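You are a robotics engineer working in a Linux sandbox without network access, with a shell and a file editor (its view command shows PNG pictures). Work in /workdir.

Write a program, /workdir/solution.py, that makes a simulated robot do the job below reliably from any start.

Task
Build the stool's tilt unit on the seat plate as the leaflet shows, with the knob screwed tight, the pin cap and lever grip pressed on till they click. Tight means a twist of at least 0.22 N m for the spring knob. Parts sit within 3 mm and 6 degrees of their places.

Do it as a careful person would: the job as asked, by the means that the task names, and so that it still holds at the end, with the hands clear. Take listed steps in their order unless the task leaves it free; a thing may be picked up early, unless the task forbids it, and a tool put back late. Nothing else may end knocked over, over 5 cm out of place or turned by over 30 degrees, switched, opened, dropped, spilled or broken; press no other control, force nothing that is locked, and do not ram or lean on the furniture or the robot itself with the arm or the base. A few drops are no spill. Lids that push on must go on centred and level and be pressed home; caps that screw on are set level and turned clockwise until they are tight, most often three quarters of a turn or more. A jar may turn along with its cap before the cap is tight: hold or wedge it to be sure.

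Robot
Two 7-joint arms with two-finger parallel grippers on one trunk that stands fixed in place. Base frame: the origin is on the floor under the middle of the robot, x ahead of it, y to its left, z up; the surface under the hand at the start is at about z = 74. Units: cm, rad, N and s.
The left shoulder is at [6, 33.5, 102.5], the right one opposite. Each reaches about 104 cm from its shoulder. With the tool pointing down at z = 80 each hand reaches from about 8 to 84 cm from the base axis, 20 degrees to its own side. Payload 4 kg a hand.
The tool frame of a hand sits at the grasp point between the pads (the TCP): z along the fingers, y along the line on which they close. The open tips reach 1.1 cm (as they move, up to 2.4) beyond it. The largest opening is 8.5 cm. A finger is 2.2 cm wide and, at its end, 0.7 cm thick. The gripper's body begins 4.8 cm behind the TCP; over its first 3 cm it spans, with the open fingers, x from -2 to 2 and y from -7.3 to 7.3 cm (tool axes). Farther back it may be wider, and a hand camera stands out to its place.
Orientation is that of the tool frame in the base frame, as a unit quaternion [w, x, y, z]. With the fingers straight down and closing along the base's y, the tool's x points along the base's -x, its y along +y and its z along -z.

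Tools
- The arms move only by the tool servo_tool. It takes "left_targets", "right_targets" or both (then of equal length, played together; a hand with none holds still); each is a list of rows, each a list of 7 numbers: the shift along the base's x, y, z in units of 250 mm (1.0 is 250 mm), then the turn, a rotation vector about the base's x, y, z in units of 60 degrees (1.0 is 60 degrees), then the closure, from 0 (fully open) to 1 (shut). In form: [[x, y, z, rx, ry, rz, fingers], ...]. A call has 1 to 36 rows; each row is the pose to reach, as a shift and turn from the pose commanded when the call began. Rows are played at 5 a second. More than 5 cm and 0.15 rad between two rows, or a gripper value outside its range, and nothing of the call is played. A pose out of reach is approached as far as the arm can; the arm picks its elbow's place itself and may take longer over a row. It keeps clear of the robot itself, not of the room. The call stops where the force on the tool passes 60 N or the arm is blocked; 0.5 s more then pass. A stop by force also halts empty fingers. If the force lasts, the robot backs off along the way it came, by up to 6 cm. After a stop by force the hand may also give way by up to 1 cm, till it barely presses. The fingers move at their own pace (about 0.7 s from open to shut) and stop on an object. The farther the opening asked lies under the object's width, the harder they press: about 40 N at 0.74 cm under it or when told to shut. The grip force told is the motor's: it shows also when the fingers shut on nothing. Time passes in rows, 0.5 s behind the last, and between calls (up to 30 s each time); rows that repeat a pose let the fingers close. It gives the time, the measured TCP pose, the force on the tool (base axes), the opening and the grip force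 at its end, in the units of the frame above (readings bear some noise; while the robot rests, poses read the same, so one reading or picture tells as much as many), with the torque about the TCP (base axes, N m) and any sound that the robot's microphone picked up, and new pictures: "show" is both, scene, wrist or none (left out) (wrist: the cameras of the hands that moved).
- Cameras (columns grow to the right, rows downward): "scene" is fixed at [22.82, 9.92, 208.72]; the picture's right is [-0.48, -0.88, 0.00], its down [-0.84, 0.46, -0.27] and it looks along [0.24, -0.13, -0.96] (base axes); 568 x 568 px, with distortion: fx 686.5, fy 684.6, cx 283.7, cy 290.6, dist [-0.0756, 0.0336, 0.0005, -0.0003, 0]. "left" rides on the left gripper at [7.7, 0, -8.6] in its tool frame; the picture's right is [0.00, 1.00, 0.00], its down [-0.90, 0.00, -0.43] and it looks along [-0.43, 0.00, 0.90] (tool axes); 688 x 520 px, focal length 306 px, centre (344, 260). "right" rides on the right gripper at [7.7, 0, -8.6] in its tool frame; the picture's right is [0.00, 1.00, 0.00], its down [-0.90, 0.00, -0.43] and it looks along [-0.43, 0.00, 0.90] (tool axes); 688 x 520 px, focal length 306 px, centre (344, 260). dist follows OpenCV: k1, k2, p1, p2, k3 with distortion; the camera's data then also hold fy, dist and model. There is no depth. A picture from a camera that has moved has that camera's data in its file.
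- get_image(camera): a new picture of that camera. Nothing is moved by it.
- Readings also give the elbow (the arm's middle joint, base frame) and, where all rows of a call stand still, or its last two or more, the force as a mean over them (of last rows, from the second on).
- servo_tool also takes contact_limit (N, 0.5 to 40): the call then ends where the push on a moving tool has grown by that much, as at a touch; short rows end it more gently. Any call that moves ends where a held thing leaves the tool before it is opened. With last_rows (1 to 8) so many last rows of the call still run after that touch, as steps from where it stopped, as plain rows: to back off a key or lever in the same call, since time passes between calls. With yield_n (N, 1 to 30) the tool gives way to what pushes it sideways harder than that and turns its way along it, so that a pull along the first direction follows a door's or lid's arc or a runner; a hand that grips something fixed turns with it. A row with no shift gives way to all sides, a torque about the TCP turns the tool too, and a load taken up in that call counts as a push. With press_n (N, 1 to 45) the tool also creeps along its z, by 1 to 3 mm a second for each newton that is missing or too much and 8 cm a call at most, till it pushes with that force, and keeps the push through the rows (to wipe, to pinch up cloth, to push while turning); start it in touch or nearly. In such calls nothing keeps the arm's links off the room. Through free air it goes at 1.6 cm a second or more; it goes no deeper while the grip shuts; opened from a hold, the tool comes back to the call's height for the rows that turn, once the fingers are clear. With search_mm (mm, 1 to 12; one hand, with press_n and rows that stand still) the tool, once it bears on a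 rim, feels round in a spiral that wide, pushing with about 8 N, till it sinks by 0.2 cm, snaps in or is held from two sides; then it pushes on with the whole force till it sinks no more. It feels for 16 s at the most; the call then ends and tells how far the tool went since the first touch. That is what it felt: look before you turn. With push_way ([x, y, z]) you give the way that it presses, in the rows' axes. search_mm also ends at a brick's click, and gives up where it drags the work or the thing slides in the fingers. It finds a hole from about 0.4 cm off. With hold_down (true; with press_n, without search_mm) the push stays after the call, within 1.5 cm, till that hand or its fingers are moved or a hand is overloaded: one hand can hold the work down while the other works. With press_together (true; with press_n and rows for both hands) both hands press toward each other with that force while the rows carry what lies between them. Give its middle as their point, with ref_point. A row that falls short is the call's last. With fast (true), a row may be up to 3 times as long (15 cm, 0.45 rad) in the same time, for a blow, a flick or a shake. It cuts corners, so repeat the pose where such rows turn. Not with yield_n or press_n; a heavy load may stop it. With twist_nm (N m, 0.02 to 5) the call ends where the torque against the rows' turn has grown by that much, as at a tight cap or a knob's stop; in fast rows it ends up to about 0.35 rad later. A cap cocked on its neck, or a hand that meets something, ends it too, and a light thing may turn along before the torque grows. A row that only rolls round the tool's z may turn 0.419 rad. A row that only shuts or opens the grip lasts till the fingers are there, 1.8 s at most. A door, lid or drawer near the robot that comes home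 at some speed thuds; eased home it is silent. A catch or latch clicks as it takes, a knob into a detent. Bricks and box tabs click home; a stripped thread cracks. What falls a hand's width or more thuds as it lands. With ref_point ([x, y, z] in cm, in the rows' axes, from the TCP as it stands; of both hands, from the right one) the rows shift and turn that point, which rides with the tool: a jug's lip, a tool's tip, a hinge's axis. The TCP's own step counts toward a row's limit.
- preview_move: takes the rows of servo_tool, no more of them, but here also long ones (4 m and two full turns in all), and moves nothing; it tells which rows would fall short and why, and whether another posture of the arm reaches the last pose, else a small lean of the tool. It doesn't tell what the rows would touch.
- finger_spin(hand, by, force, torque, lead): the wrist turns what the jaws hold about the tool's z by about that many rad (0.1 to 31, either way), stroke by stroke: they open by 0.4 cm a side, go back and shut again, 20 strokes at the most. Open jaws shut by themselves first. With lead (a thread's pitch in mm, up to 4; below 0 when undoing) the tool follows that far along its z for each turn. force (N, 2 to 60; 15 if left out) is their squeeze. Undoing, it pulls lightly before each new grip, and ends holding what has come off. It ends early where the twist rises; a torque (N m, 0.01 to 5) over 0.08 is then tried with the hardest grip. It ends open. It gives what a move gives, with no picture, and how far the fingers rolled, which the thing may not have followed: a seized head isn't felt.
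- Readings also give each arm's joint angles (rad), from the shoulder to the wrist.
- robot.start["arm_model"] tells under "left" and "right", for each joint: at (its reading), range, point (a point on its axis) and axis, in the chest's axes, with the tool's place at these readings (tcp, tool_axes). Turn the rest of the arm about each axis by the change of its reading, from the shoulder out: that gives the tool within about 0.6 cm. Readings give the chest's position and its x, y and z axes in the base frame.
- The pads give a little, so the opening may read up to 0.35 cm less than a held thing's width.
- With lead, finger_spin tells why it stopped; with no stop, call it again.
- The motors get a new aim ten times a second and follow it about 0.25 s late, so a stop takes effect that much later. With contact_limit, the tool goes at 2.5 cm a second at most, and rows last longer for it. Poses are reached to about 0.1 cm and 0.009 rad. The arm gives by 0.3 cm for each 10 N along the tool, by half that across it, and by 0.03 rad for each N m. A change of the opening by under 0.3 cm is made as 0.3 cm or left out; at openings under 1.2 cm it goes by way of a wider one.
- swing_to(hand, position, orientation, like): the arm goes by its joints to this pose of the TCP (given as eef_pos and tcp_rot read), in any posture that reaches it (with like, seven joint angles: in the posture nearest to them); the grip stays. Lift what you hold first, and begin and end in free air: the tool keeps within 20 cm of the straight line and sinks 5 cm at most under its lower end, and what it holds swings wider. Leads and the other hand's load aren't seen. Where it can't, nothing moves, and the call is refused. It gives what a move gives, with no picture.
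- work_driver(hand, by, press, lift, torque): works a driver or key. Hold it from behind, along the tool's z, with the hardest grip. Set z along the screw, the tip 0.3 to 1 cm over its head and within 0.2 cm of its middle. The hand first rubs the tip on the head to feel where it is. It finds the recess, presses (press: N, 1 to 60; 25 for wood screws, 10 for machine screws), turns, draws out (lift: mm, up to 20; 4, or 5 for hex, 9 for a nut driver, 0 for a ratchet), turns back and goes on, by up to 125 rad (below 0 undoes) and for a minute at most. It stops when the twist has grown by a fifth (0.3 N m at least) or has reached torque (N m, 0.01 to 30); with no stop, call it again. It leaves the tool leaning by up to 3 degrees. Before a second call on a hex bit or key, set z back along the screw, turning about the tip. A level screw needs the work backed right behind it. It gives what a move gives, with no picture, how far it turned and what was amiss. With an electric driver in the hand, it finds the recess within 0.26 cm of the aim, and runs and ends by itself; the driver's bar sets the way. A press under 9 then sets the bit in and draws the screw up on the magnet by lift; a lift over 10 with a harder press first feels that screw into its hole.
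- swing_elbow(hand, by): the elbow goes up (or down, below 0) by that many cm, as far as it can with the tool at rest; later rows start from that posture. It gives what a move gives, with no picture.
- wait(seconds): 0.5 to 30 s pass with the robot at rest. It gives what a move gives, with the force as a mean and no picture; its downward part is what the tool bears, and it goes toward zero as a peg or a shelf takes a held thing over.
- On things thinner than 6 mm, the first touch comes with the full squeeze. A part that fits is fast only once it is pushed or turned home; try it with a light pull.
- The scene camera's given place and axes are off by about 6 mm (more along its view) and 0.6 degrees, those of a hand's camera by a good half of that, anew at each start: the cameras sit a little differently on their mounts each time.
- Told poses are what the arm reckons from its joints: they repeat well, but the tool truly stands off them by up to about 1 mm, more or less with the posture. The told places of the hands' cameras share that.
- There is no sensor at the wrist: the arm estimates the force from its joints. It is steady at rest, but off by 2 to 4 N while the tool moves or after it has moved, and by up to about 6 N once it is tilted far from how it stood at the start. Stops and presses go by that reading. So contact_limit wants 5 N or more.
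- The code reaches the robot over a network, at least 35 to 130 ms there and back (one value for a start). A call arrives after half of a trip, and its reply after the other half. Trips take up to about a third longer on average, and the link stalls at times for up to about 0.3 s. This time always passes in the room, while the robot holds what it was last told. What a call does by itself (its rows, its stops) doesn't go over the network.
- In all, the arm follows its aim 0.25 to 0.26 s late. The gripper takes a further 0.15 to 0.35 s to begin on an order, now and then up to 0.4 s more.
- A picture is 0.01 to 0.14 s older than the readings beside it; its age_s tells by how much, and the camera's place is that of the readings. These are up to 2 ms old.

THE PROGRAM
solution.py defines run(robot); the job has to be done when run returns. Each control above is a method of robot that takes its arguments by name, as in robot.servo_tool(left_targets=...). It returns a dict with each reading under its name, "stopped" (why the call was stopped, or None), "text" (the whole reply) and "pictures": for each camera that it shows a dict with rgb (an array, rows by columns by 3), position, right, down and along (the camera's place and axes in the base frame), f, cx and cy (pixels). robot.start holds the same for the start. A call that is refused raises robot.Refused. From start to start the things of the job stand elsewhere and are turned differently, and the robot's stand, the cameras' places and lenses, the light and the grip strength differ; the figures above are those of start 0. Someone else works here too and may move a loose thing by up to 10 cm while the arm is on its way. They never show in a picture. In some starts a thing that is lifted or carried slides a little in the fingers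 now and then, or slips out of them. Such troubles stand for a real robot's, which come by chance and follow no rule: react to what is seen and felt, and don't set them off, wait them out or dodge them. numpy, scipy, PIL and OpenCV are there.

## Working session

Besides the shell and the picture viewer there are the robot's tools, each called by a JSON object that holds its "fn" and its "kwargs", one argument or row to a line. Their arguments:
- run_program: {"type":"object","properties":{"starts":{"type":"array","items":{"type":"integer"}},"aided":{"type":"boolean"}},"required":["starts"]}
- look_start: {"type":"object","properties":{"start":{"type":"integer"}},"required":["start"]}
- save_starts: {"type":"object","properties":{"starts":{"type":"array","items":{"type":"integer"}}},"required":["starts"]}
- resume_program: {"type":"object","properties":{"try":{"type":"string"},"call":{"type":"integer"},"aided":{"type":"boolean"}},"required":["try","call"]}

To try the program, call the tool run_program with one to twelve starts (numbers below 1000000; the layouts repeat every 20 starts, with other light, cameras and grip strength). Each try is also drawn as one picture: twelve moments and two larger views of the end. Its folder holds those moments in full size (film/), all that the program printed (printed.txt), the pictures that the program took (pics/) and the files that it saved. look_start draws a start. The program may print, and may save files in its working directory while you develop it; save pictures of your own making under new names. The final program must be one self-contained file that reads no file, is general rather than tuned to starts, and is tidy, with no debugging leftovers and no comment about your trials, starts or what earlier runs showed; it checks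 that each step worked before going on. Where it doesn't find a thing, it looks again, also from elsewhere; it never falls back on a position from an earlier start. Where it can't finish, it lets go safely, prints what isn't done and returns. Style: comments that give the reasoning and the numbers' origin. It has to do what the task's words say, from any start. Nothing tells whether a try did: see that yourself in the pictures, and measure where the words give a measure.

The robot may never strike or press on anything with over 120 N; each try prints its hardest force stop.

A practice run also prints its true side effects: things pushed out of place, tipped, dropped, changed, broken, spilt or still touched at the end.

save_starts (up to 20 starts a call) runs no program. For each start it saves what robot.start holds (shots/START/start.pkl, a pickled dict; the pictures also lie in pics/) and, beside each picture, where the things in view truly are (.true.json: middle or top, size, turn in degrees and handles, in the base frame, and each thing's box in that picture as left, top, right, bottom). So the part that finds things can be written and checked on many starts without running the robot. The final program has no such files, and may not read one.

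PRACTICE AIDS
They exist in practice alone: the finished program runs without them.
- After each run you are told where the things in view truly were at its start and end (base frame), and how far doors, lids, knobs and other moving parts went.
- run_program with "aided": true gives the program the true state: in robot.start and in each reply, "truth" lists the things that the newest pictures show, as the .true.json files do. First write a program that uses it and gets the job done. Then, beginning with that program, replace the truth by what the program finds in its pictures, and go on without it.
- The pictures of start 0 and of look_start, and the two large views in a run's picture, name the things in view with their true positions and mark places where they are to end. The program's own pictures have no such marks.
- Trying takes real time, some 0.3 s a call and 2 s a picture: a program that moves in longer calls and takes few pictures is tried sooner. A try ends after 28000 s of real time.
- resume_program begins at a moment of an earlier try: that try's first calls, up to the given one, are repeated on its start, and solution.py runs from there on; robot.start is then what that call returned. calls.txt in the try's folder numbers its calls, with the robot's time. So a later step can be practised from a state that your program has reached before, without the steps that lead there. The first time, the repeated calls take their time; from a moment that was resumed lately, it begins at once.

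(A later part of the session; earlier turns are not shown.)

View /workdir/pics/a.png

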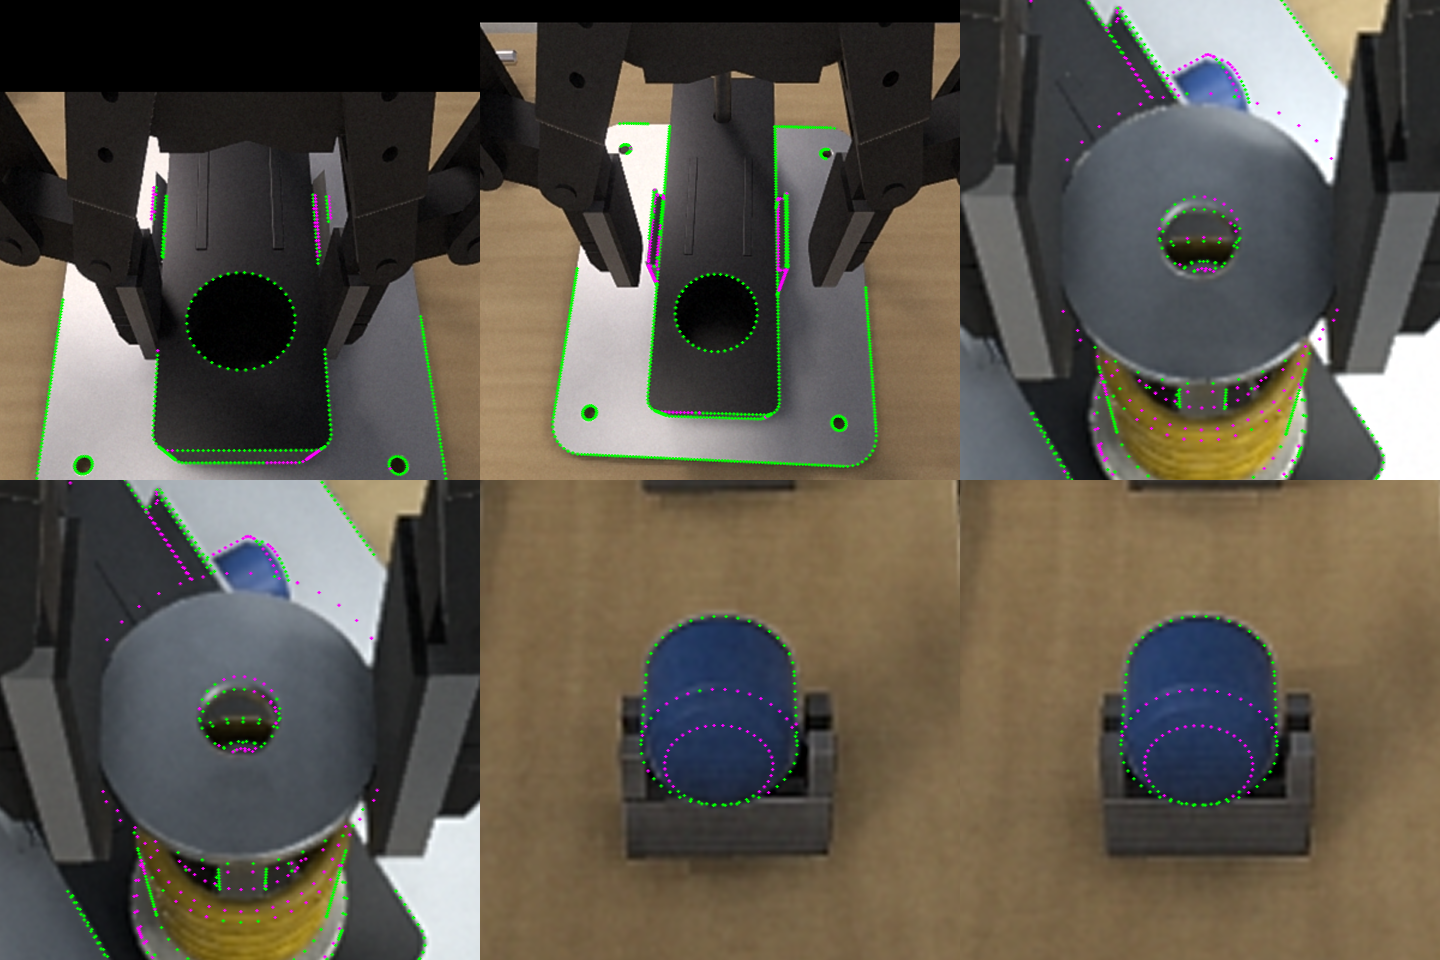

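```bash
cd /workdir; wc -l src/*.py; cat dev/build.sh; cat src/a_shapes.py
```

```text
  266 src/a_shapes.py
  190 src/b_arm.py
  154 src/c_view.py
  266 src/d_find.py
  288 src/e_plan.py
  519 src/g_job.py
 1683 total
#!/bin/bash
cd /workdir; cat src/[a-z]_*.py > dev/main.py
"""Builds the stool's tilt unit on the seat plate, in the leaflet's order.

Every part is found by fitting its outline to the hand cameras' pictures. Just before a part goes
in, one picture shows both it and the plate, so that the errors of arm and camera mount cancel;
the last millimetre is left to touch. Lengths are in cm, poses are 4 x 4 matrices in the base frame.
"""
import itertools
import re

import cv2
import numpy as np
from scipy.spatial import ConvexHull, cKDTree
from scipy.spatial.transform import Rotation

inv, norm, rad = np.linalg.inv, np.linalg.norm, np.radians
EX, EY, UP = np.eye(3)
HANDS = ("left", "right")
SIDE = {"left": 1, "right": -1}
OTHER = {"left": "right", "right": "left"}


class Trouble(Exception):
    """A step did not work out; the text says what was seen or felt."""


# ---------------------------------------------------------------- geometry

def unit(v):
    v = np.asarray(v, float)
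    return v / np.maximum(norm(v, axis=-1, keepdims=True), 1e-12)


def turn(vector):
    return Rotation.from_rotvec(vector).as_matrix()


def rotvec(R):
    return Rotation.from_matrix(R).as_rotvec()


def pose(p=(0, 0, 0), R=np.eye(3)):
    T = np.eye(4)
    T[:3, :3], T[:3, 3] = R, p
    return T


def twist(x):
    return pose(x[:3], turn(x[3:]))


def apply(T, X):
    return np.asarray(X) @ T[:3, :3].T + T[:3, 3]


def shifted(T, by):
    return pose(T[:3, 3] + by, T[:3, :3])


def angle(a, b):
    return np.degrees(np.arccos(np.clip(unit(a) @ unit(b), -1, 1)))


def swing(a, b):
    """The smallest rotation that takes direction a to direction b."""
    axis = np.cross(a, b)
    if norm(axis) < 1e-9:
        axis = np.cross(a, EX if abs(a[0]) < 0.9 else EY)
    return turn(unit(axis) * rad(angle(a, b)))


def lattice(*ranges):
    return np.stack(np.meshgrid(*ranges, indexing="ij"), -1).reshape(-1, len(ranges))


def step(x, low, high):
    """Rises from 0 at low to 1 at high."""
    return np.clip((x - low) / (high - low), 0, 1)


class Piece:
    """A solid or a hole round its own z: a profile of (radius, z), drawn out by `half` to a box."""

    def __init__(self, radius, z0, z1, bevel=(0, 0), at=(0, 0, 0), R=np.eye(3), half=(0, 0),
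                 hole=False, foot=True):
        low = [(radius - bevel[0], z0)] if bevel[0] else []
        high = [(radius - bevel[1], z1)] if bevel[1] else []
        self.profile = np.array(low + [(radius, z0 + bevel[0]), (radius, z1 - bevel[1])] + high)
        self.T, self.back = pose(at, R), inv(pose(at, R))
        self.half, self.hole = np.array(half, float), hole
        self.foot = foot  # whether the lowest rim shows as an edge of its own
        self.box = np.array([[*(-self.half - radius), z0], [*(self.half + radius), z1]])

    def contains(self, X):
        """Solids count as 0.2 mm thinner, so that no edge is hidden by its own face."""
        Y, skin = apply(self.back, X), -0.02 if self.hole else 0.02
        r = norm(np.maximum(abs(Y[..., :2]) - self.half, 0), axis=-1)
        limit = np.interp(Y[..., 2], self.profile[:, 1], self.profile[:, 0]) - skin
        return (Y[..., 2] > self.box[0, 2] + skin) & (Y[..., 2] < self.box[1, 2] - skin) & (r <= limit)

    def faces(self):
        """Points on the outside of a box."""
        pitch = max(0.6, self.half.max() / 18)
        X = lattice(*[np.linspace(a, b, int((b - a) / pitch) + 2) for a, b in self.box.T])
        return apply(self.T, X[((X == self.box[0]) | (X == self.box[1])).any(1) & self.half.any()])

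    def edges(self):
        """Rows of point, tangent, the normals of the faces on both sides, length, and sharpness."""
        radius, pitch = self.profile[:, 0].max(), 0.15
        n = 8 if radius < 0.1 else 24 if radius < 0.7 else 40
        phi = (np.arange(n) + 0.5) * 2 * np.pi / n
        ray = lambda a: np.c_[np.cos(a), np.sin(a)]
        corner = np.sign(ray(phi)) * self.half
        outward, centre, straight = [ray(phi)], [corner], [np.zeros(n)]
        for k, sign in itertools.product((0, 1), (1, -1)):
            count = int(np.ceil(2 * self.half[k] / pitch))
            d = np.zeros((count, 2))
            d[:, 1 - k] = sign
            c = d * self.half
            c[:, k] = ((np.arange(count) + 0.5) * 2 / max(count, 1) - 1) * self.half[k]
            outward.append(d), centre.append(c), straight.append(np.full(count, pitch))
        d, c, straight = map(np.concatenate, (outward, centre, straight))
        slope = np.diff(self.profile, axis=0)
        faces = np.vstack([[0, -1], unit(slope[:, ::-1] * [1, -1]) * (-1 if self.hole else 1), [0, 1]])
        spin = lambda d, face: np.c_[d * face[0], np.full(len(d), face[1])]
        rows = []
        for i, (r, z) in list(enumerate(self.profile))[0 if self.foot else 1:]:
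            one = np.ones(len(d))
            rows.append(np.c_[c + d * r, z * one, -d[:, 1], d[:, 0], 0 * one, spin(d, faces[i]),
                              spin(d, faces[i + 1]), np.where(straight, straight, 2 * np.pi * r / n),
                              (1 - faces[i] @ faces[i + 1]) * one])
        for i in range(0 if self.hole else len(slope)):
            count, one = int(round(slope[i, 1] / pitch)), np.ones(n)
            for k in range(count):
                r, z = self.profile[i] + slope[i] * (k + 0.5) / count
                rows.append(np.c_[corner + ray(phi) * r, z * one, spin(ray(phi), unit(slope[i])),
                                  spin(ray(phi - np.pi / n), faces[i + 1]),
                                  spin(ray(phi + np.pi / n), faces[i + 1]), pitch * one, 0 * one])
        E = np.vstack(rows)
        E[:, :12] = (E[:, :12].reshape(-1, 3) @ self.T[:3, :3].T).reshape(-1, 12)
        E[:, :3] += self.T[:3, 3]
        return E


class Shape:
    """Solids with holes in them, as edges for the cameras and as a cloud of points for the hands."""

    def __init__(self, *pieces):
        self.solids = [p for p in pieces if not p.hole]
        self.holes = [p for p in pieces if p.hole]
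        self.E = np.vstack([p.edges() for p in pieces])
        self.radius, self.sketches = norm(self.E[:, :3], axis=1).max(), {}
        X = np.vstack([self.E[:, :3]] + [p.faces() for p in self.solids])
        self.cloud = X[np.unique((X / 0.25).round(), axis=0, return_index=True)[1]]

    def blocks(self, X, ways):
        """Which of the rays from the points X along `ways` run through the shape."""
        hit = np.zeros(len(X), bool)
        for solid in self.solids:
            d = ways @ solid.T[:3, :3]
            t = (solid.box[:, None] - apply(solid.back, X)) / np.where(abs(d) < 1e-9, 1e-9, d)
            near, far = np.maximum(t.min(0).max(1), 0.08), t.max(0).min(1)
            i = np.flatnonzero((near < far) & ~hit)
            if len(i):
                t = np.linspace(near[i], far[i], 26 if self.holes else 8, axis=1)[:, 1:-1, None]
                P = X[i, None] + ways[i, None] * t
                inside = solid.contains(P)
                for hole in self.holes:
                    inside &= ~hole.contains(P)
                hit[i] = inside.any(1)
        return hit

    def outline(self, eye):
        """The edges seen from eye, and for each whether it is a contour (else it is a crease)."""
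        sight = eye - self.E[:, :3]
        a, b = (np.einsum("ij,ij->i", sight, self.E[:, k:k + 3]) > 0 for k in (6, 9))
        i = np.flatnonzero((a != b) | (a & b & (self.E[:, 13] > 0.25)))
        i = i[~self.blocks(self.E[i, :3], unit(sight[i]))]
        return self.E[i], (a != b)[i]

    def sketch(self, eye):
        """A coarse outline, kept for like views: 48 points with tangents, their shares, and points inside."""
        key = tuple((unit(eye) * 8).round())
        if key not in self.sketches:
            way = unit(key)
            E, contour = self.outline(25 * way)
            share = np.cumsum(E[:, 12] * norm(np.cross(E[:, 3:6], way), axis=1) * np.where(contour, 1, 0.5))
            E = E[np.searchsorted(share, (np.arange(48) + 0.5) / 48 * share[-1])]
            side = unit(np.cross(way, [0.3, 0.5, 0.8]))
            X = (E[:, None, :3] + 0.25 * np.array([side, -side, np.cross(way, side), np.cross(side, way)])).reshape(-1, 3)
            X = X[self.blocks(X - 20 * way, np.tile(way, (len(X), 1)))]
            self.sketches[key] = E[:, :6], np.full(48, 1 / 48), X[::len(X) // 24 + 1] if len(X) else np.zeros((1, 3))
        return self.sketches[key]


class Body:
    """A shape at a pose. `slack` says how well the pose is known: cm and rad along and about `axes`."""

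    def __init__(self, shape, T, slack=(0.001,) * 6, axes=np.eye(3)):
        self.shape, self.T, self.slack, self.axes = shape, T.copy(), np.array(slack, float), axes
        self.riders = []  # the bodies that move along with it

    def move_to(self, T):
        for body in self.riders:
            body.T = T @ inv(self.T) @ body.T
        self.T = T.copy()

    def hides(self, X, eye):
        return self.shape.blocks(apply(inv(self.T), X), unit(eye - X) @ self.T[:3, :3])

    def fills(self, X):
        return np.any([solid.contains(apply(inv(self.T), X)) for solid in self.shape.solids], axis=0)

    def cloud(self):
        return apply(self.T, self.shape.cloud)


# ---------------------------------------------------------------- the kit
# All sizes were measured on the parts with the calibrated hand cameras, to about 0.02 cm. The plate's
# frame lies under its middle, on the board: x points to the leaflet and y to the left.

ALONG_Y = turn([-np.pi / 2, 0, 0])  # lays a part's own z along y
SHEET, STUD_X, STUD_TOP, PEG_X, PEG_Y, PEG_TOP = 0.4, -6.5, 10.9, 6.6, 1.48, 1.22
PIVOT_Z = SHEET + 1.0 + 1.5  # a stop and half the housing above the sheet
DECK = PIVOT_Z + 1.5  # the housing's top
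POCKET_X, LEVER_X = 4.3, 7.3  # from the housing's middle
BOARD = np.array([[-19, -31], [41, 31]])  # its corners; it is 0.9 thick
BOARD_THICK = 0.9

PLATE = Shape(
    Piece(1.6, 0, SHEET, half=(8.4, 6.39), foot=False),
    Piece(0.39, SHEET, STUD_TOP, (0, 0.19), (STUD_X, 0, 0), foot=False),
    *[Piece(0.35, 0, SHEET, at=(8.01 * i, 6.2 * j, 0), hole=True, foot=False) for i in (1, -1) for j in (1, -1)],
    *[piece for j in (1, -1) for piece in (
        Piece(0.39, SHEET, PEG_TOP, (0, 0.12), (PEG_X, PEG_Y * j, 0), foot=False),
        Piece(0.03, SHEET, DECK, at=(0, 2.85 * j, 0), half=(1.78, 0.15), foot=False),
        Piece(0.03, DECK, 4.77, at=(0, 2.99 * j, 0), half=(1.78, 0.01), foot=False),
        Piece(0.535, -0.18, 0.18, at=(0, 2.85 * j, PIVOT_Z + 0.03), R=ALONG_Y, hole=True))])

LEAFLET = Shape(Piece(0.1, -0.6, 30.2, at=(20.3, 0, 0.4), R=turn([0, rad(30), 0]), half=(0.2, 21.3)))

# Each part's frame lies in its middle. Its z points up in the finished unit, or left for those that lie.
SHAPES = {
    "stop": Shape(Piece(0.99, -0.5, 0.5, (0.08, 0.08)), Piece(0.48, -0.5, 0.5, hole=True)),
    "housing": Shape(Piece(0.52, -1.5, 1.5, half=(7.98, 2.08)),
                     Piece(0.44, -1.5, 1.5, at=(-6, 0, 0), hole=True),
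                     Piece(1.73, -0.9, 1.5, at=(POCKET_X, 0, 0), hole=True, foot=False),
                     Piece(0.53, -2.6, 2.6, at=(0.5, 0, 0), R=ALONG_Y, hole=True),
                     Piece(0.44, -1.7, 2.6, at=(LEVER_X, 0, 0), R=ALONG_Y.T, hole=True, foot=False)),
    "pin": Shape(Piece(0.495, -4.3, 3.1, (0.19, 0)), Piece(0.89, 3.1, 4.3, (0.05, 0.05))),
    "cap": Shape(Piece(0.89, -0.8, 0.8, (0.28, 0)), Piece(0.53, -0.4, 0.8, hole=True, foot=False)),
    "sleeve": Shape(Piece(1.7, -2, 2, (0.15, 0.15)), Piece(1.4, -2, 2, hole=True)),
    "seat": Shape(Piece(1.89, -0.7, 0.1, (0.05, 0.05)), Piece(0.99, 0.1, 0.7, (0, 0.06), foot=False),
                  Piece(0.44, -0.7, 0.7, hole=True)),
    "spring": Shape(Piece(1.55, -2, 1.85, (0.3, 0.12)), Piece(1.11, -2, 1.85, hole=True, foot=False)),
    "disc": Shape(Piece(1.79, -0.15, 0.15), Piece(0.46, -0.15, 0.15, hole=True)),
    "knob": Shape(Piece(2.18, -1.3, 0.65, (0.05, 0.1)), Piece(1.98, 0.65, 1.3, (0, 0.35), foot=False),
                  Piece(0.45, -0.6, 1.3, R=turn([np.pi, 0, 0]), hole=True, foot=False)),
    "rod": Shape(Piece(0.29, -7, 7, (0.06, 0.06)), Piece(0.63, 2.42, 2.8)),  # of its 0.39, the rest mirrors the wood
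    "grip": Shape(Piece(0.88, -2.1, 2.1, (0.29, 0.06)), Piece(0.5, 0, 2.1, hole=True, foot=False)),
}


class Part(Body):
    def __init__(self, kind, T, slack=(0.001,) * 6):
        super().__init__(SHAPES[kind], T, slack)
        self.kind, self.doubtful = kind, False  # doubtful: it has to be looked for before it is taken
```

```bash
cd /workdir; cat src/b_arm.py; cat src/c_view.py
```

```text
# ---------------------------------------------------------------- arms and hands
# Link lengths follow from robot.start["arm_model"]; the small offsets between the axes are left out,
# since the model serves only to choose poses and postures.

SHOULDER, UPPER_ARM, FOREARM, WRIST = np.array([6, 33.5, 102.5]), 42.1, 31.45, 30.95
POINTING_DOWN = np.diag([-1.0, 1, -1])
OPEN = 8.5
CAMERA = pose([7.68, 0, -8.56], turn([0, -rad(25.5), 0]) @ turn([0, 0, np.pi / 2]))  # in the tool frame


def aimed(yaw, lean_x=0, lean_y=0):
    """A tool that points down, is turned by yaw and leans its tips toward +x and +y (degrees)."""
    return turn(rad([lean_y, -lean_x, 0])) @ turn([0, 0, rad(yaw)]) @ POINTING_DOWN


def mirrored(hand, T):
    M = np.diag([1, SIDE[hand], 1, 1])
    return M @ T @ M


def tool_at(hand, q):
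    R, p = np.eye(3), SHOULDER
    for roll, bend, length in ((-q[0], q[1], UPPER_ARM), (q[2], q[3], FOREARM), (q[4], q[5], WRIST)):
        R = R @ turn(roll * UP) @ turn(bend * EY)
        p = p + length * R[:, 2]
    return mirrored(hand, pose(p, R @ turn((q[6] + np.pi) * UP)))


def posture(hand, T):
    """The best elbow-up joint angles for a tool pose, and their strain: under 1 is easy, over 6 too hard."""
    T = mirrored(hand, T)
    z = T[:3, 2]
    wrist = T[:3, 3] - WRIST * z - SHOULDER
    reach = norm(wrist)
    if not 30 < reach < UPPER_ARM + FOREARM - 0.1:
        return None, np.inf
    w = wrist / reach
    out = unit(np.cross(UP, w))
    swivel = rad(np.arange(0, 61, 10))[:, None]
    c = (UPPER_ARM ** 2 + reach ** 2 - FOREARM ** 2) / (2 * UPPER_ARM * reach)
    upper = c * w + np.sqrt(1 - c * c) * (np.cos(swivel) * np.cross(w, out) + np.sin(swivel) * out)
    fore = (wrist - UPPER_ARM * upper) / FOREARM
    a2, a4, a6 = unit(np.cross(UP, upper)), unit(np.cross(upper, fore)), unit(np.cross(fore, z))
    about = lambda axis, a, b: np.arctan2((np.cross(a, b) * axis).sum(-1), (a * b).sum(-1))
    q = np.c_[-np.arctan2(upper[:, 1], upper[:, 0]), np.arccos(upper[:, 2]), about(upper, a2, a4),
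              about(a4, upper, fore), about(fore, a4, a6), about(a6, fore, z), about(z, a6, -T[:3, 1])]
    # Joints 4, 6 and 7 end at 2.53, 2.04 and 3.05; a straight elbow or wrist is singular.
    excess = np.c_[(abs(q[:, 6]) - 2.6) / 0.17, (0.65 - q[:, 5]) / 0.15, (q[:, 5] - 1.7) / 0.12,
                   (0.7 - q[:, 3]) / 0.2, (q[:, 3] - 2.1) / 0.15, (abs(q[:, 4]) - 1.5) / 0.4]
    strain = (np.maximum(excess, 0) ** 2).sum(1) + (swivel[:, 0] - 0.4) ** 2
    return q[strain.argmin()], strain.min()


def within_reach(hand, T, reach=70.5):
    """The pose, leant about the TCP till the wrist is near enough to the shoulder for a bent elbow."""
    for _ in range(40):
        wrist = T[:3, 3] - WRIST * T[:3, 2] - SHOULDER * [1, SIDE[hand], 1]
        if norm(wrist) > reach:
            T = pose(T[:3, 3], turn(rad(1.5) * unit(np.cross(T[:3, 2], wrist))) @ T[:3, :3])
    return T


def between(A, B, pace):
    """Poses from A (left out) straight to B, at most `pace` cm and 0.11 rad apart."""
    shift, spin = B[:3, 3] - A[:3, 3], rotvec(B[:3, :3] @ A[:3, :3].T)
    n = int(max(norm(shift) / pace, norm(spin) / 0.11)) + 1
    return [pose(A[:3, 3] + shift * k / n, turn(spin * k / n) @ A[:3, :3]) for k in range(1, n + 1)]


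def fingertip(width):
    """How far the tips reach beyond the TCP: they swing on 5.7 cm links, from 1.1 to 2.4."""
    return 1.1 + np.sqrt(5.7 ** 2 - (width / 2 - 0.6) ** 2) - np.sqrt(5.7 ** 2 - (OPEN / 2 - 0.6) ** 2)


class Gripper:
    """The hand at one opening, as convex blocks in the tool frame, measured with the other hand's camera."""
    known = {}

    def __init__(self, width):
        t, y = fingertip(width), width / 2
        slab = lambda x0, x1, outline: np.array([(x, a, b) for x in (x0, x1) for a, b in outline])
        box = lambda x0, x1, y, z0, z1: slab(x0, x1, [(-y, z0), (-y, z1), (y, z0), (y, z1)])
        finger = [slab(-1.1, 1.1, [(y, t), (y + 0.75, t), (y + 1.35, t - 0.75), (y + 1.35, t - 3.8), (y, t - 3.8)]),
                  slab(-1.9, 1.9, [(y + 0.3, t - 4), (y + 1.5, t - 4), (2.1, -8.5), (0.7, -8.5)]),
                  slab(-1.5, 1.5, [(y + 1, t - 4), (y + 3.3, t - 4.7), (7.1, -7.2), (6.8, -8.4), (3, -9)])]
        pairs = [block * [1, side, 1] for block in finger for side in (1, -1)]
        self.blocks = pairs + [slab(-1.5, 1.5, [(-4.2, -8.4), (-1.4, -4.8), (1.4, -4.8), (4.2, -8.4)]),  # palm
                               box(-5.7, -3, 1.8, -12.3, -8.4), box(3, 10, 1.8, -13, -8.3),  # plug, camera
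                               box(-3.9, 3.9, 3.9, -35, -10), box(3, 8.3, 4.8, -16.5, -13)]  # wrist
        self.planes = [np.unique(ConvexHull(b).equations.round(6), axis=0) for b in self.blocks]
        self.margins = [0.2] * 2 + [0.55] * 9  # to keep from other things; 0.1 less straight ahead
        self.corners = np.vstack(self.blocks)
        self.lift = np.repeat(self.margins, [len(b) for b in self.blocks]) - 0.1

    @classmethod
    def at(cls, width):
        width = round(float(width), 1)
        if width not in cls.known:
            cls.known[width] = cls(width)
        return cls.known[width]

    def hides(self, X, eye, margin):
        """Which points (tool frame) lie behind the fingers or the palm, grown by margin, as seen from eye."""
        hidden = np.zeros(len(X), bool)
        for planes in self.planes[:7]:
            a, b = (P @ planes[:, :3].T + planes[:, 3] - margin for P in (eye, X))
            t = a / np.where(abs(a - b) < 1e-9, 1e-9, a - b)
            hidden |= np.where(b < a, t, 0).max(1).clip(0) < np.where(b < a, 1, t).min(1).clip(None, 1)
        return hidden

    def touches(self, X, margin):
        X = X[((X > self.corners.min(0) - margin) & (X < self.corners.max(0) + margin)).all(1)]
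        return any(((X @ planes[:, :3].T + planes[:, 3]).max(1) < margin).any() for planes in self.planes)

    def room(self, X):
        """How far the hand can go on along its z till one of the points (tool frame) is within its margin."""
        room, X = 9.0, X[(abs(X[:, 0] - 2.2) < 8.7) & (abs(X[:, 1]) < 8.5) & (X[:, 2] < 7)]
        for block, planes, margin in zip(self.blocks, self.planes, self.margins):
            P = X[((X[:, :2] > block[:, :2].min(0) - margin) & (X[:, :2] < block[:, :2].max(0) + margin)).all(1)]
            if len(P):
                slope = np.where(abs(planes[:, 2]) < 1e-6, 1e-6, planes[:, 2])
                t = (P @ planes[:, :3].T + planes[:, 3] - margin + 0.1 * slope ** 2) / slope
                enter, leave = t[:, slope > 0].max(1), t[:, slope < 0].min(1)
                room = enter[enter < leave].min(initial=room)
        return room


class Arm:
    """One arm's moves. It remembers the pose last commanded, since the rows count from there."""

    def __init__(self, robot, hand):
        self.robot, self.hand, self.snapped = robot, hand, False
        self.read(robot.start)
        self.aim, self.asked = self.T, self.width
        self.mount = np.zeros(6)  # how the camera truly sits, as a twist from where it is told to sit
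        self.parked = False
        self.steadying = None  # while it holds the unit for the other hand: the way in which it bears on it
        self.held = self.in_hand = None  # the part in the fingers, and its pose in the tool frame
        self.taken_at = None  # the tool's pose where it took that part

    def read(self, reply):
        w, x, y, z = reply[self.hand + "_tcp_rot"]
        self.T = pose(reply[self.hand + "_eef_pos"], Rotation.from_quat([x, y, z, w]).as_matrix())
        self.q = np.array(reply[self.hand + "_joint angles"])
        self.width = reply[self.hand + "_gripper_width"]
        self.force = np.array(reply[self.hand + "_wrist_force"])
        self.gripping = reply[self.hand + "_grasp_force"] > 1 and self.width > 0.4
        self.snapped |= bool(re.search("heard:.*(snap|click)", reply.get("text", "")))
        self.reply = reply
        return reply

    def rows(self, poses):
        closure = float(np.clip(1 - self.asked / OPEN, 0, 1))
        return [[*((T[:3, 3] - self.aim[:3, 3]) / 25).tolist(),
                 *(rotvec(T[:3, :3] @ self.aim[:3, :3].T) / rad(60)).tolist(), closure] for T in poses]

    def play(self, poses, **options):
        """Runs through the poses; returns why it was stopped, or None."""
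        for first in range(0, len(poses), 18):  # 18 rows turn by less than half a turn
            part = poses[first:first + 18]
            self.read(self.robot.servo_tool(**{self.hand + "_targets": self.rows(part)}, **options))
            astray = norm(self.T[:3, 3] - part[-1][:3, 3]) > 0.6
            self.aim = self.T if self.reply["stopped"] or astray or "press_n" in options else part[-1]
            if self.held and (not self.gripping or "left the tool" in (self.reply["stopped"] or "")):
                raise Trouble(f"the {self.held.kind} slipped out of the fingers")
            if self.reply["stopped"]:
                break
        return self.reply["stopped"]

    def line(self, T, pace=3.0, rest=0, **options):
        """Straight to T, at `pace` cm a row, then `rest` rows at a stand."""
        return self.play(between(self.aim, T, pace) + [T] * rest, **options)

    def nudge(self, by, pace=3.0, **options):
        return self.line(shifted(self.aim, by), pace, **options)

    def grip(self, width):
        self.asked = width
        for _ in range(3):  # a soft touch on rubber can end a call before the fingers are there
            if not self.play([self.aim] * 3):
                break

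    def swing_to(self, T):
        q, _ = posture(self.hand, T)
        x, y, z, w = Rotation.from_matrix(T[:3, :3]).as_quat().tolist()
        self.read(self.robot.swing_to(hand=self.hand, position=T[:3, 3].tolist(), orientation=[w, x, y, z],
                                      like=q.tolist()))
        self.aim = self.T if self.reply["stopped"] else T


# ---------------------------------------------------------------- pictures

class View:
    """One picture of a hand camera, with the camera's pose and the hand that hides some of it."""

    def __init__(self, picture, hand, width, mount):
        self.rgb, self.hand, self.gripper = picture["rgb"], hand, Gripper.at(width)
        self.f = np.array([picture["f"], picture.get("fy", picture["f"])])
        self.centre = np.array([picture["cx"], picture["cy"]]) - 0.5
        if "dist" in picture:
            K = np.array([[self.f[0], 0, self.centre[0]], [0, self.f[1], self.centre[1]], [0, 0, 1]])
            self.rgb = cv2.undistort(self.rgb, K, np.array(picture["dist"], float))
        self.smooth = cv2.GaussianBlur(self.rgb.astype("f4"), (0, 0), 0.7)
        u, _, vt = np.linalg.svd(np.array([picture[k] for k in ("right", "down", "along")]).T)
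        self.told = pose(picture["position"], u @ vt)
        self.told_tool = self.told @ inv(CAMERA)
        self.mount, self.error = mount, np.zeros(6)  # the camera's own offset, and the arm's at this pose
        self.paint, self.free = (None,), None  # maps worked out from the picture, kept for reuse
        self.place()

    def place(self):
        self.T = self.told @ twist(self.error) @ twist(self.mount)
        self.tool = self.told @ twist(self.error) @ inv(CAMERA)
        self.back, self.eye = inv(self.T), self.T[:3, 3]

    def pixel(self, X):
        Y = apply(self.back, X)
        return Y[..., :2] / np.maximum(Y[..., 2:], 1) * self.f + self.centre

    def inside(self, uv):
        return ((uv > 2) & (uv < np.array(self.rgb.shape[1::-1]) - 3)).all(-1)

    def sees(self, X, others=(), margin=0.15):
        to_tool = inv(self.tool)
        seen = self.inside(self.pixel(X)) & ~self.gripper.hides(apply(to_tool, X), apply(to_tool, self.eye), margin)
        for body in others:
            seen[seen] = ~body.hides(X[seen], self.eye)
        return seen

    def match(self, body, reach, others=()):
        """Looks for each visible edge of the body within `reach` pixels to both sides of where it should be."""
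        E, contour = body.shape.outline(apply(inv(body.T), self.eye))
        X = apply(body.T, E[:, :3])
        seen = self.sees(X, [b for b in others if b is not body])
        if seen.sum() < 6:
            return None
        E, contour, X = E[seen], contour[seen], X[seen]
        uv = self.pixel(X)
        tangent = (self.pixel(X + 0.01 * E[:, 3:6] @ body.T[:3, :3].T) - uv) / 0.01
        length, tangent = norm(tangent, axis=1) * E[:, 12], unit(tangent)
        normal = tangent[:, ::-1] * [-1, 1]
        offsets = np.arange(-reach - 1.5, reach + 1.6, 0.5)
        across = uv[:, None] + offsets[:, None] * normal[:, None]
        colour = sum(cv2.remap(self.smooth, (across + k * tangent[:, None]).astype("f4"), None, cv2.INTER_LINEAR,
                               borderMode=cv2.BORDER_REPLICATE) for k in (-1, 0, 1)) / 3
        slope = norm(colour[:, 2:] - colour[:, :-2], axis=2)
        before, here, after, offsets = slope[:, :-2], slope[:, 1:-1], slope[:, 2:], offsets[2:-2]
        merit = ((here >= before) & (here > after)) * np.sqrt(here) * np.exp(-(offsets / reach) ** 2)
        best = np.arange(len(X)), merit.argmax(1)
        found = merit[best] > 0
        miss = offsets[best[1]] + 0.25 * (after - before)[best] / np.maximum((2 * here - before - after)[best], 1e-6)
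        clear = found * here[best] ** 2 / (here[best] ** 2 + 6 ** 2)  # grain gives about 3 levels a pixel
        Y = apply(self.back, X)
        gain = normal * self.f / Y[:, 2:]
        pull = np.c_[gain, -(gain * Y[:, :2]).sum(1) / Y[:, 2]]  # pixels for each cm along the camera's axes
        return dict(X=X, Y=Y, uv=uv, contour=contour, pull=pull, miss=miss * found, clear=clear,
                    share=np.minimum(length, 3) / 3 * np.where(contour, 1, 0.4 * np.sqrt(E[:, 13])))


ARM_SLACK = np.array([0.06] * 3 + [0.002] * 3)  # the told poses are off by up to 1 mm
MOUNT_SLACK = np.array([0.35, 0.35, 0.6] + [0.007] * 3)  # as told for the hand cameras; more along their view


def with_riders(bodies):
    return [b for body in bodies for b in (body, *body.riders)]


def adjust(views, bodies, reaches=(4, 3, 2, 1.5, 1.5), others=(), cameras=None, mounts=False):
    """Moves the bodies, within their slack, till their edges lie on those in the pictures.

    With `cameras` (a slack) each picture's pose may give too, and with `mounts` each camera's seat.
    It is a robust Gauss-Newton fit; an edge counts as found to 0.5 pixels.
    """
    starts, others = [b.T.copy() for b in bodies], list(dict.fromkeys([*with_riders(bodies), *others]))
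    first_view, first_mount = len(bodies), len(bodies) + len(views)
    slot = lambda k: np.arange(6 * k, 6 * k + 6)
    for reach in reaches:
        H, g = np.zeros((6 * first_mount + 12,) * 2), np.zeros(6 * first_mount + 12)

        def prior(k, slack, offset, axes=np.eye(3)):
            A = np.kron(np.eye(2), axes) / slack
            H[np.ix_(slot(k), slot(k))] += A @ A.T
            g[slot(k)] -= A @ A.T @ offset

        for k, (body, start) in enumerate(zip(bodies, starts)):
            prior(k, body.slack, np.r_[body.T[:3, 3] - start[:3, 3], rotvec(body.T[:3, :3] @ start[:3, :3].T)], body.axes)
        for k, view in enumerate(views):
            prior(first_view + k, *((1e-5, np.zeros(6)) if cameras is None else (cameras, view.error)))
        seats = {view.hand: view.mount for view in views}
        for k, hand in enumerate(HANDS):
            prior(first_mount + k, *((MOUNT_SLACK, seats[hand]) if mounts and hand in seats else (1e-5, np.zeros(6))))
        for (i, body), (k, view) in itertools.product(enumerate(bodies), enumerate(views)):
            for m in filter(None, (view.match(b, reach, others) for b in with_riders([body]))):
                pull = m["pull"] @ view.T[:3, :3].T
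                camera = -np.c_[m["pull"], np.cross(m["Y"], m["pull"])]
                J = np.c_[pull, np.cross(m["X"] - body.T[:3, 3], pull), camera, camera]
                weight = m["share"] * m["clear"] / (1 + (m["miss"] / (0.4 * reach)) ** 2) / 0.5 ** 2
                at = np.r_[slot(i), slot(first_view + k), slot(first_mount + HANDS.index(view.hand))]
                H[np.ix_(at, at)] += J.T @ (J * weight[:, None])
                g[at] += J.T @ (weight * m["miss"])
        x = np.linalg.solve(H, g).reshape(-1, 6)
        for body, dx in zip(bodies, x):
            body.move_to(pose(body.T[:3, 3] + dx[:3], turn(dx[3:]) @ body.T[:3, :3]))
        for hand in seats if mounts else ():
            seats[hand] += x[first_mount + HANDS.index(hand)]
        for view, dx in zip(views, x[first_view:]):
            view.error += dx
            view.place()


def agreement(views, body, others=()):
    """The share of the body's visible edges that the pictures show within a pixel, and how much edge that is."""
    found = list(filter(None, (view.match(b, 2, others) for view in views for b in with_riders([body]))))
    total = sum(m["share"].sum() for m in found)
    good = sum((m["share"] * m["clear"] * np.exp(-(m["miss"] / 1.1) ** 2)).sum() for m in found)
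    return good / max(total, 1e-6), total


def find_plate(views, height):
    """The plate's rough pose: where the top view is grey just inside its outline and wooden just outside."""
    cell = 0.4
    grid = np.stack(np.meshgrid(np.arange(35, 105, cell), np.arange(-50, 50, cell), height, indexing="ij"), -1)[:, :, 0]
    total, count = np.zeros(grid.shape[:2], "f4"), np.zeros(grid.shape[:2], "f4")
    for view in views:
        seen = view.sees(grid.reshape(-1, 3), margin=0.6).reshape(total.shape)
        colour = np.log(cv2.remap(view.smooth, view.pixel(grid).astype("f4"), None, cv2.INTER_LINEAR) + 8)
        blue = colour[..., 2] - colour[..., 0]
        total += seen * step(blue - np.median(blue[seen]) if seen.any() else blue, -0.2, 0.5)
        count += seen
    grey = np.where(count > 0, total / np.maximum(count, 1), 0.4).astype("f4")
    x, y = np.mgrid[-36:37, -36:37] * cell
    best = (-np.inf, None)
    for yaw in rad(np.arange(-30, 31, 2)):
        u, v = x * np.cos(yaw) + y * np.sin(yaw), y * np.cos(yaw) - x * np.sin(yaw)
        sides = []
        for out, along in ((u - 10, v), (-u - 10, v), (v - 8, u), (-v - 8, u)):
            kernel = np.where((abs(out) < 1.5) & (abs(along) < 6.5), -np.sign(out), 0)
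            sides.append(cv2.filter2D(grey, -1, (kernel / abs(kernel).sum()).astype("f4")))
        score = np.min(sides, 0) + np.mean(sides, 0)
        if score.max() > best[0]:
            best = score.max(), pose(grid.reshape(-1, 3)[score.argmax()] - SHEET * UP, turn(yaw * UP))
    return best[1]
```

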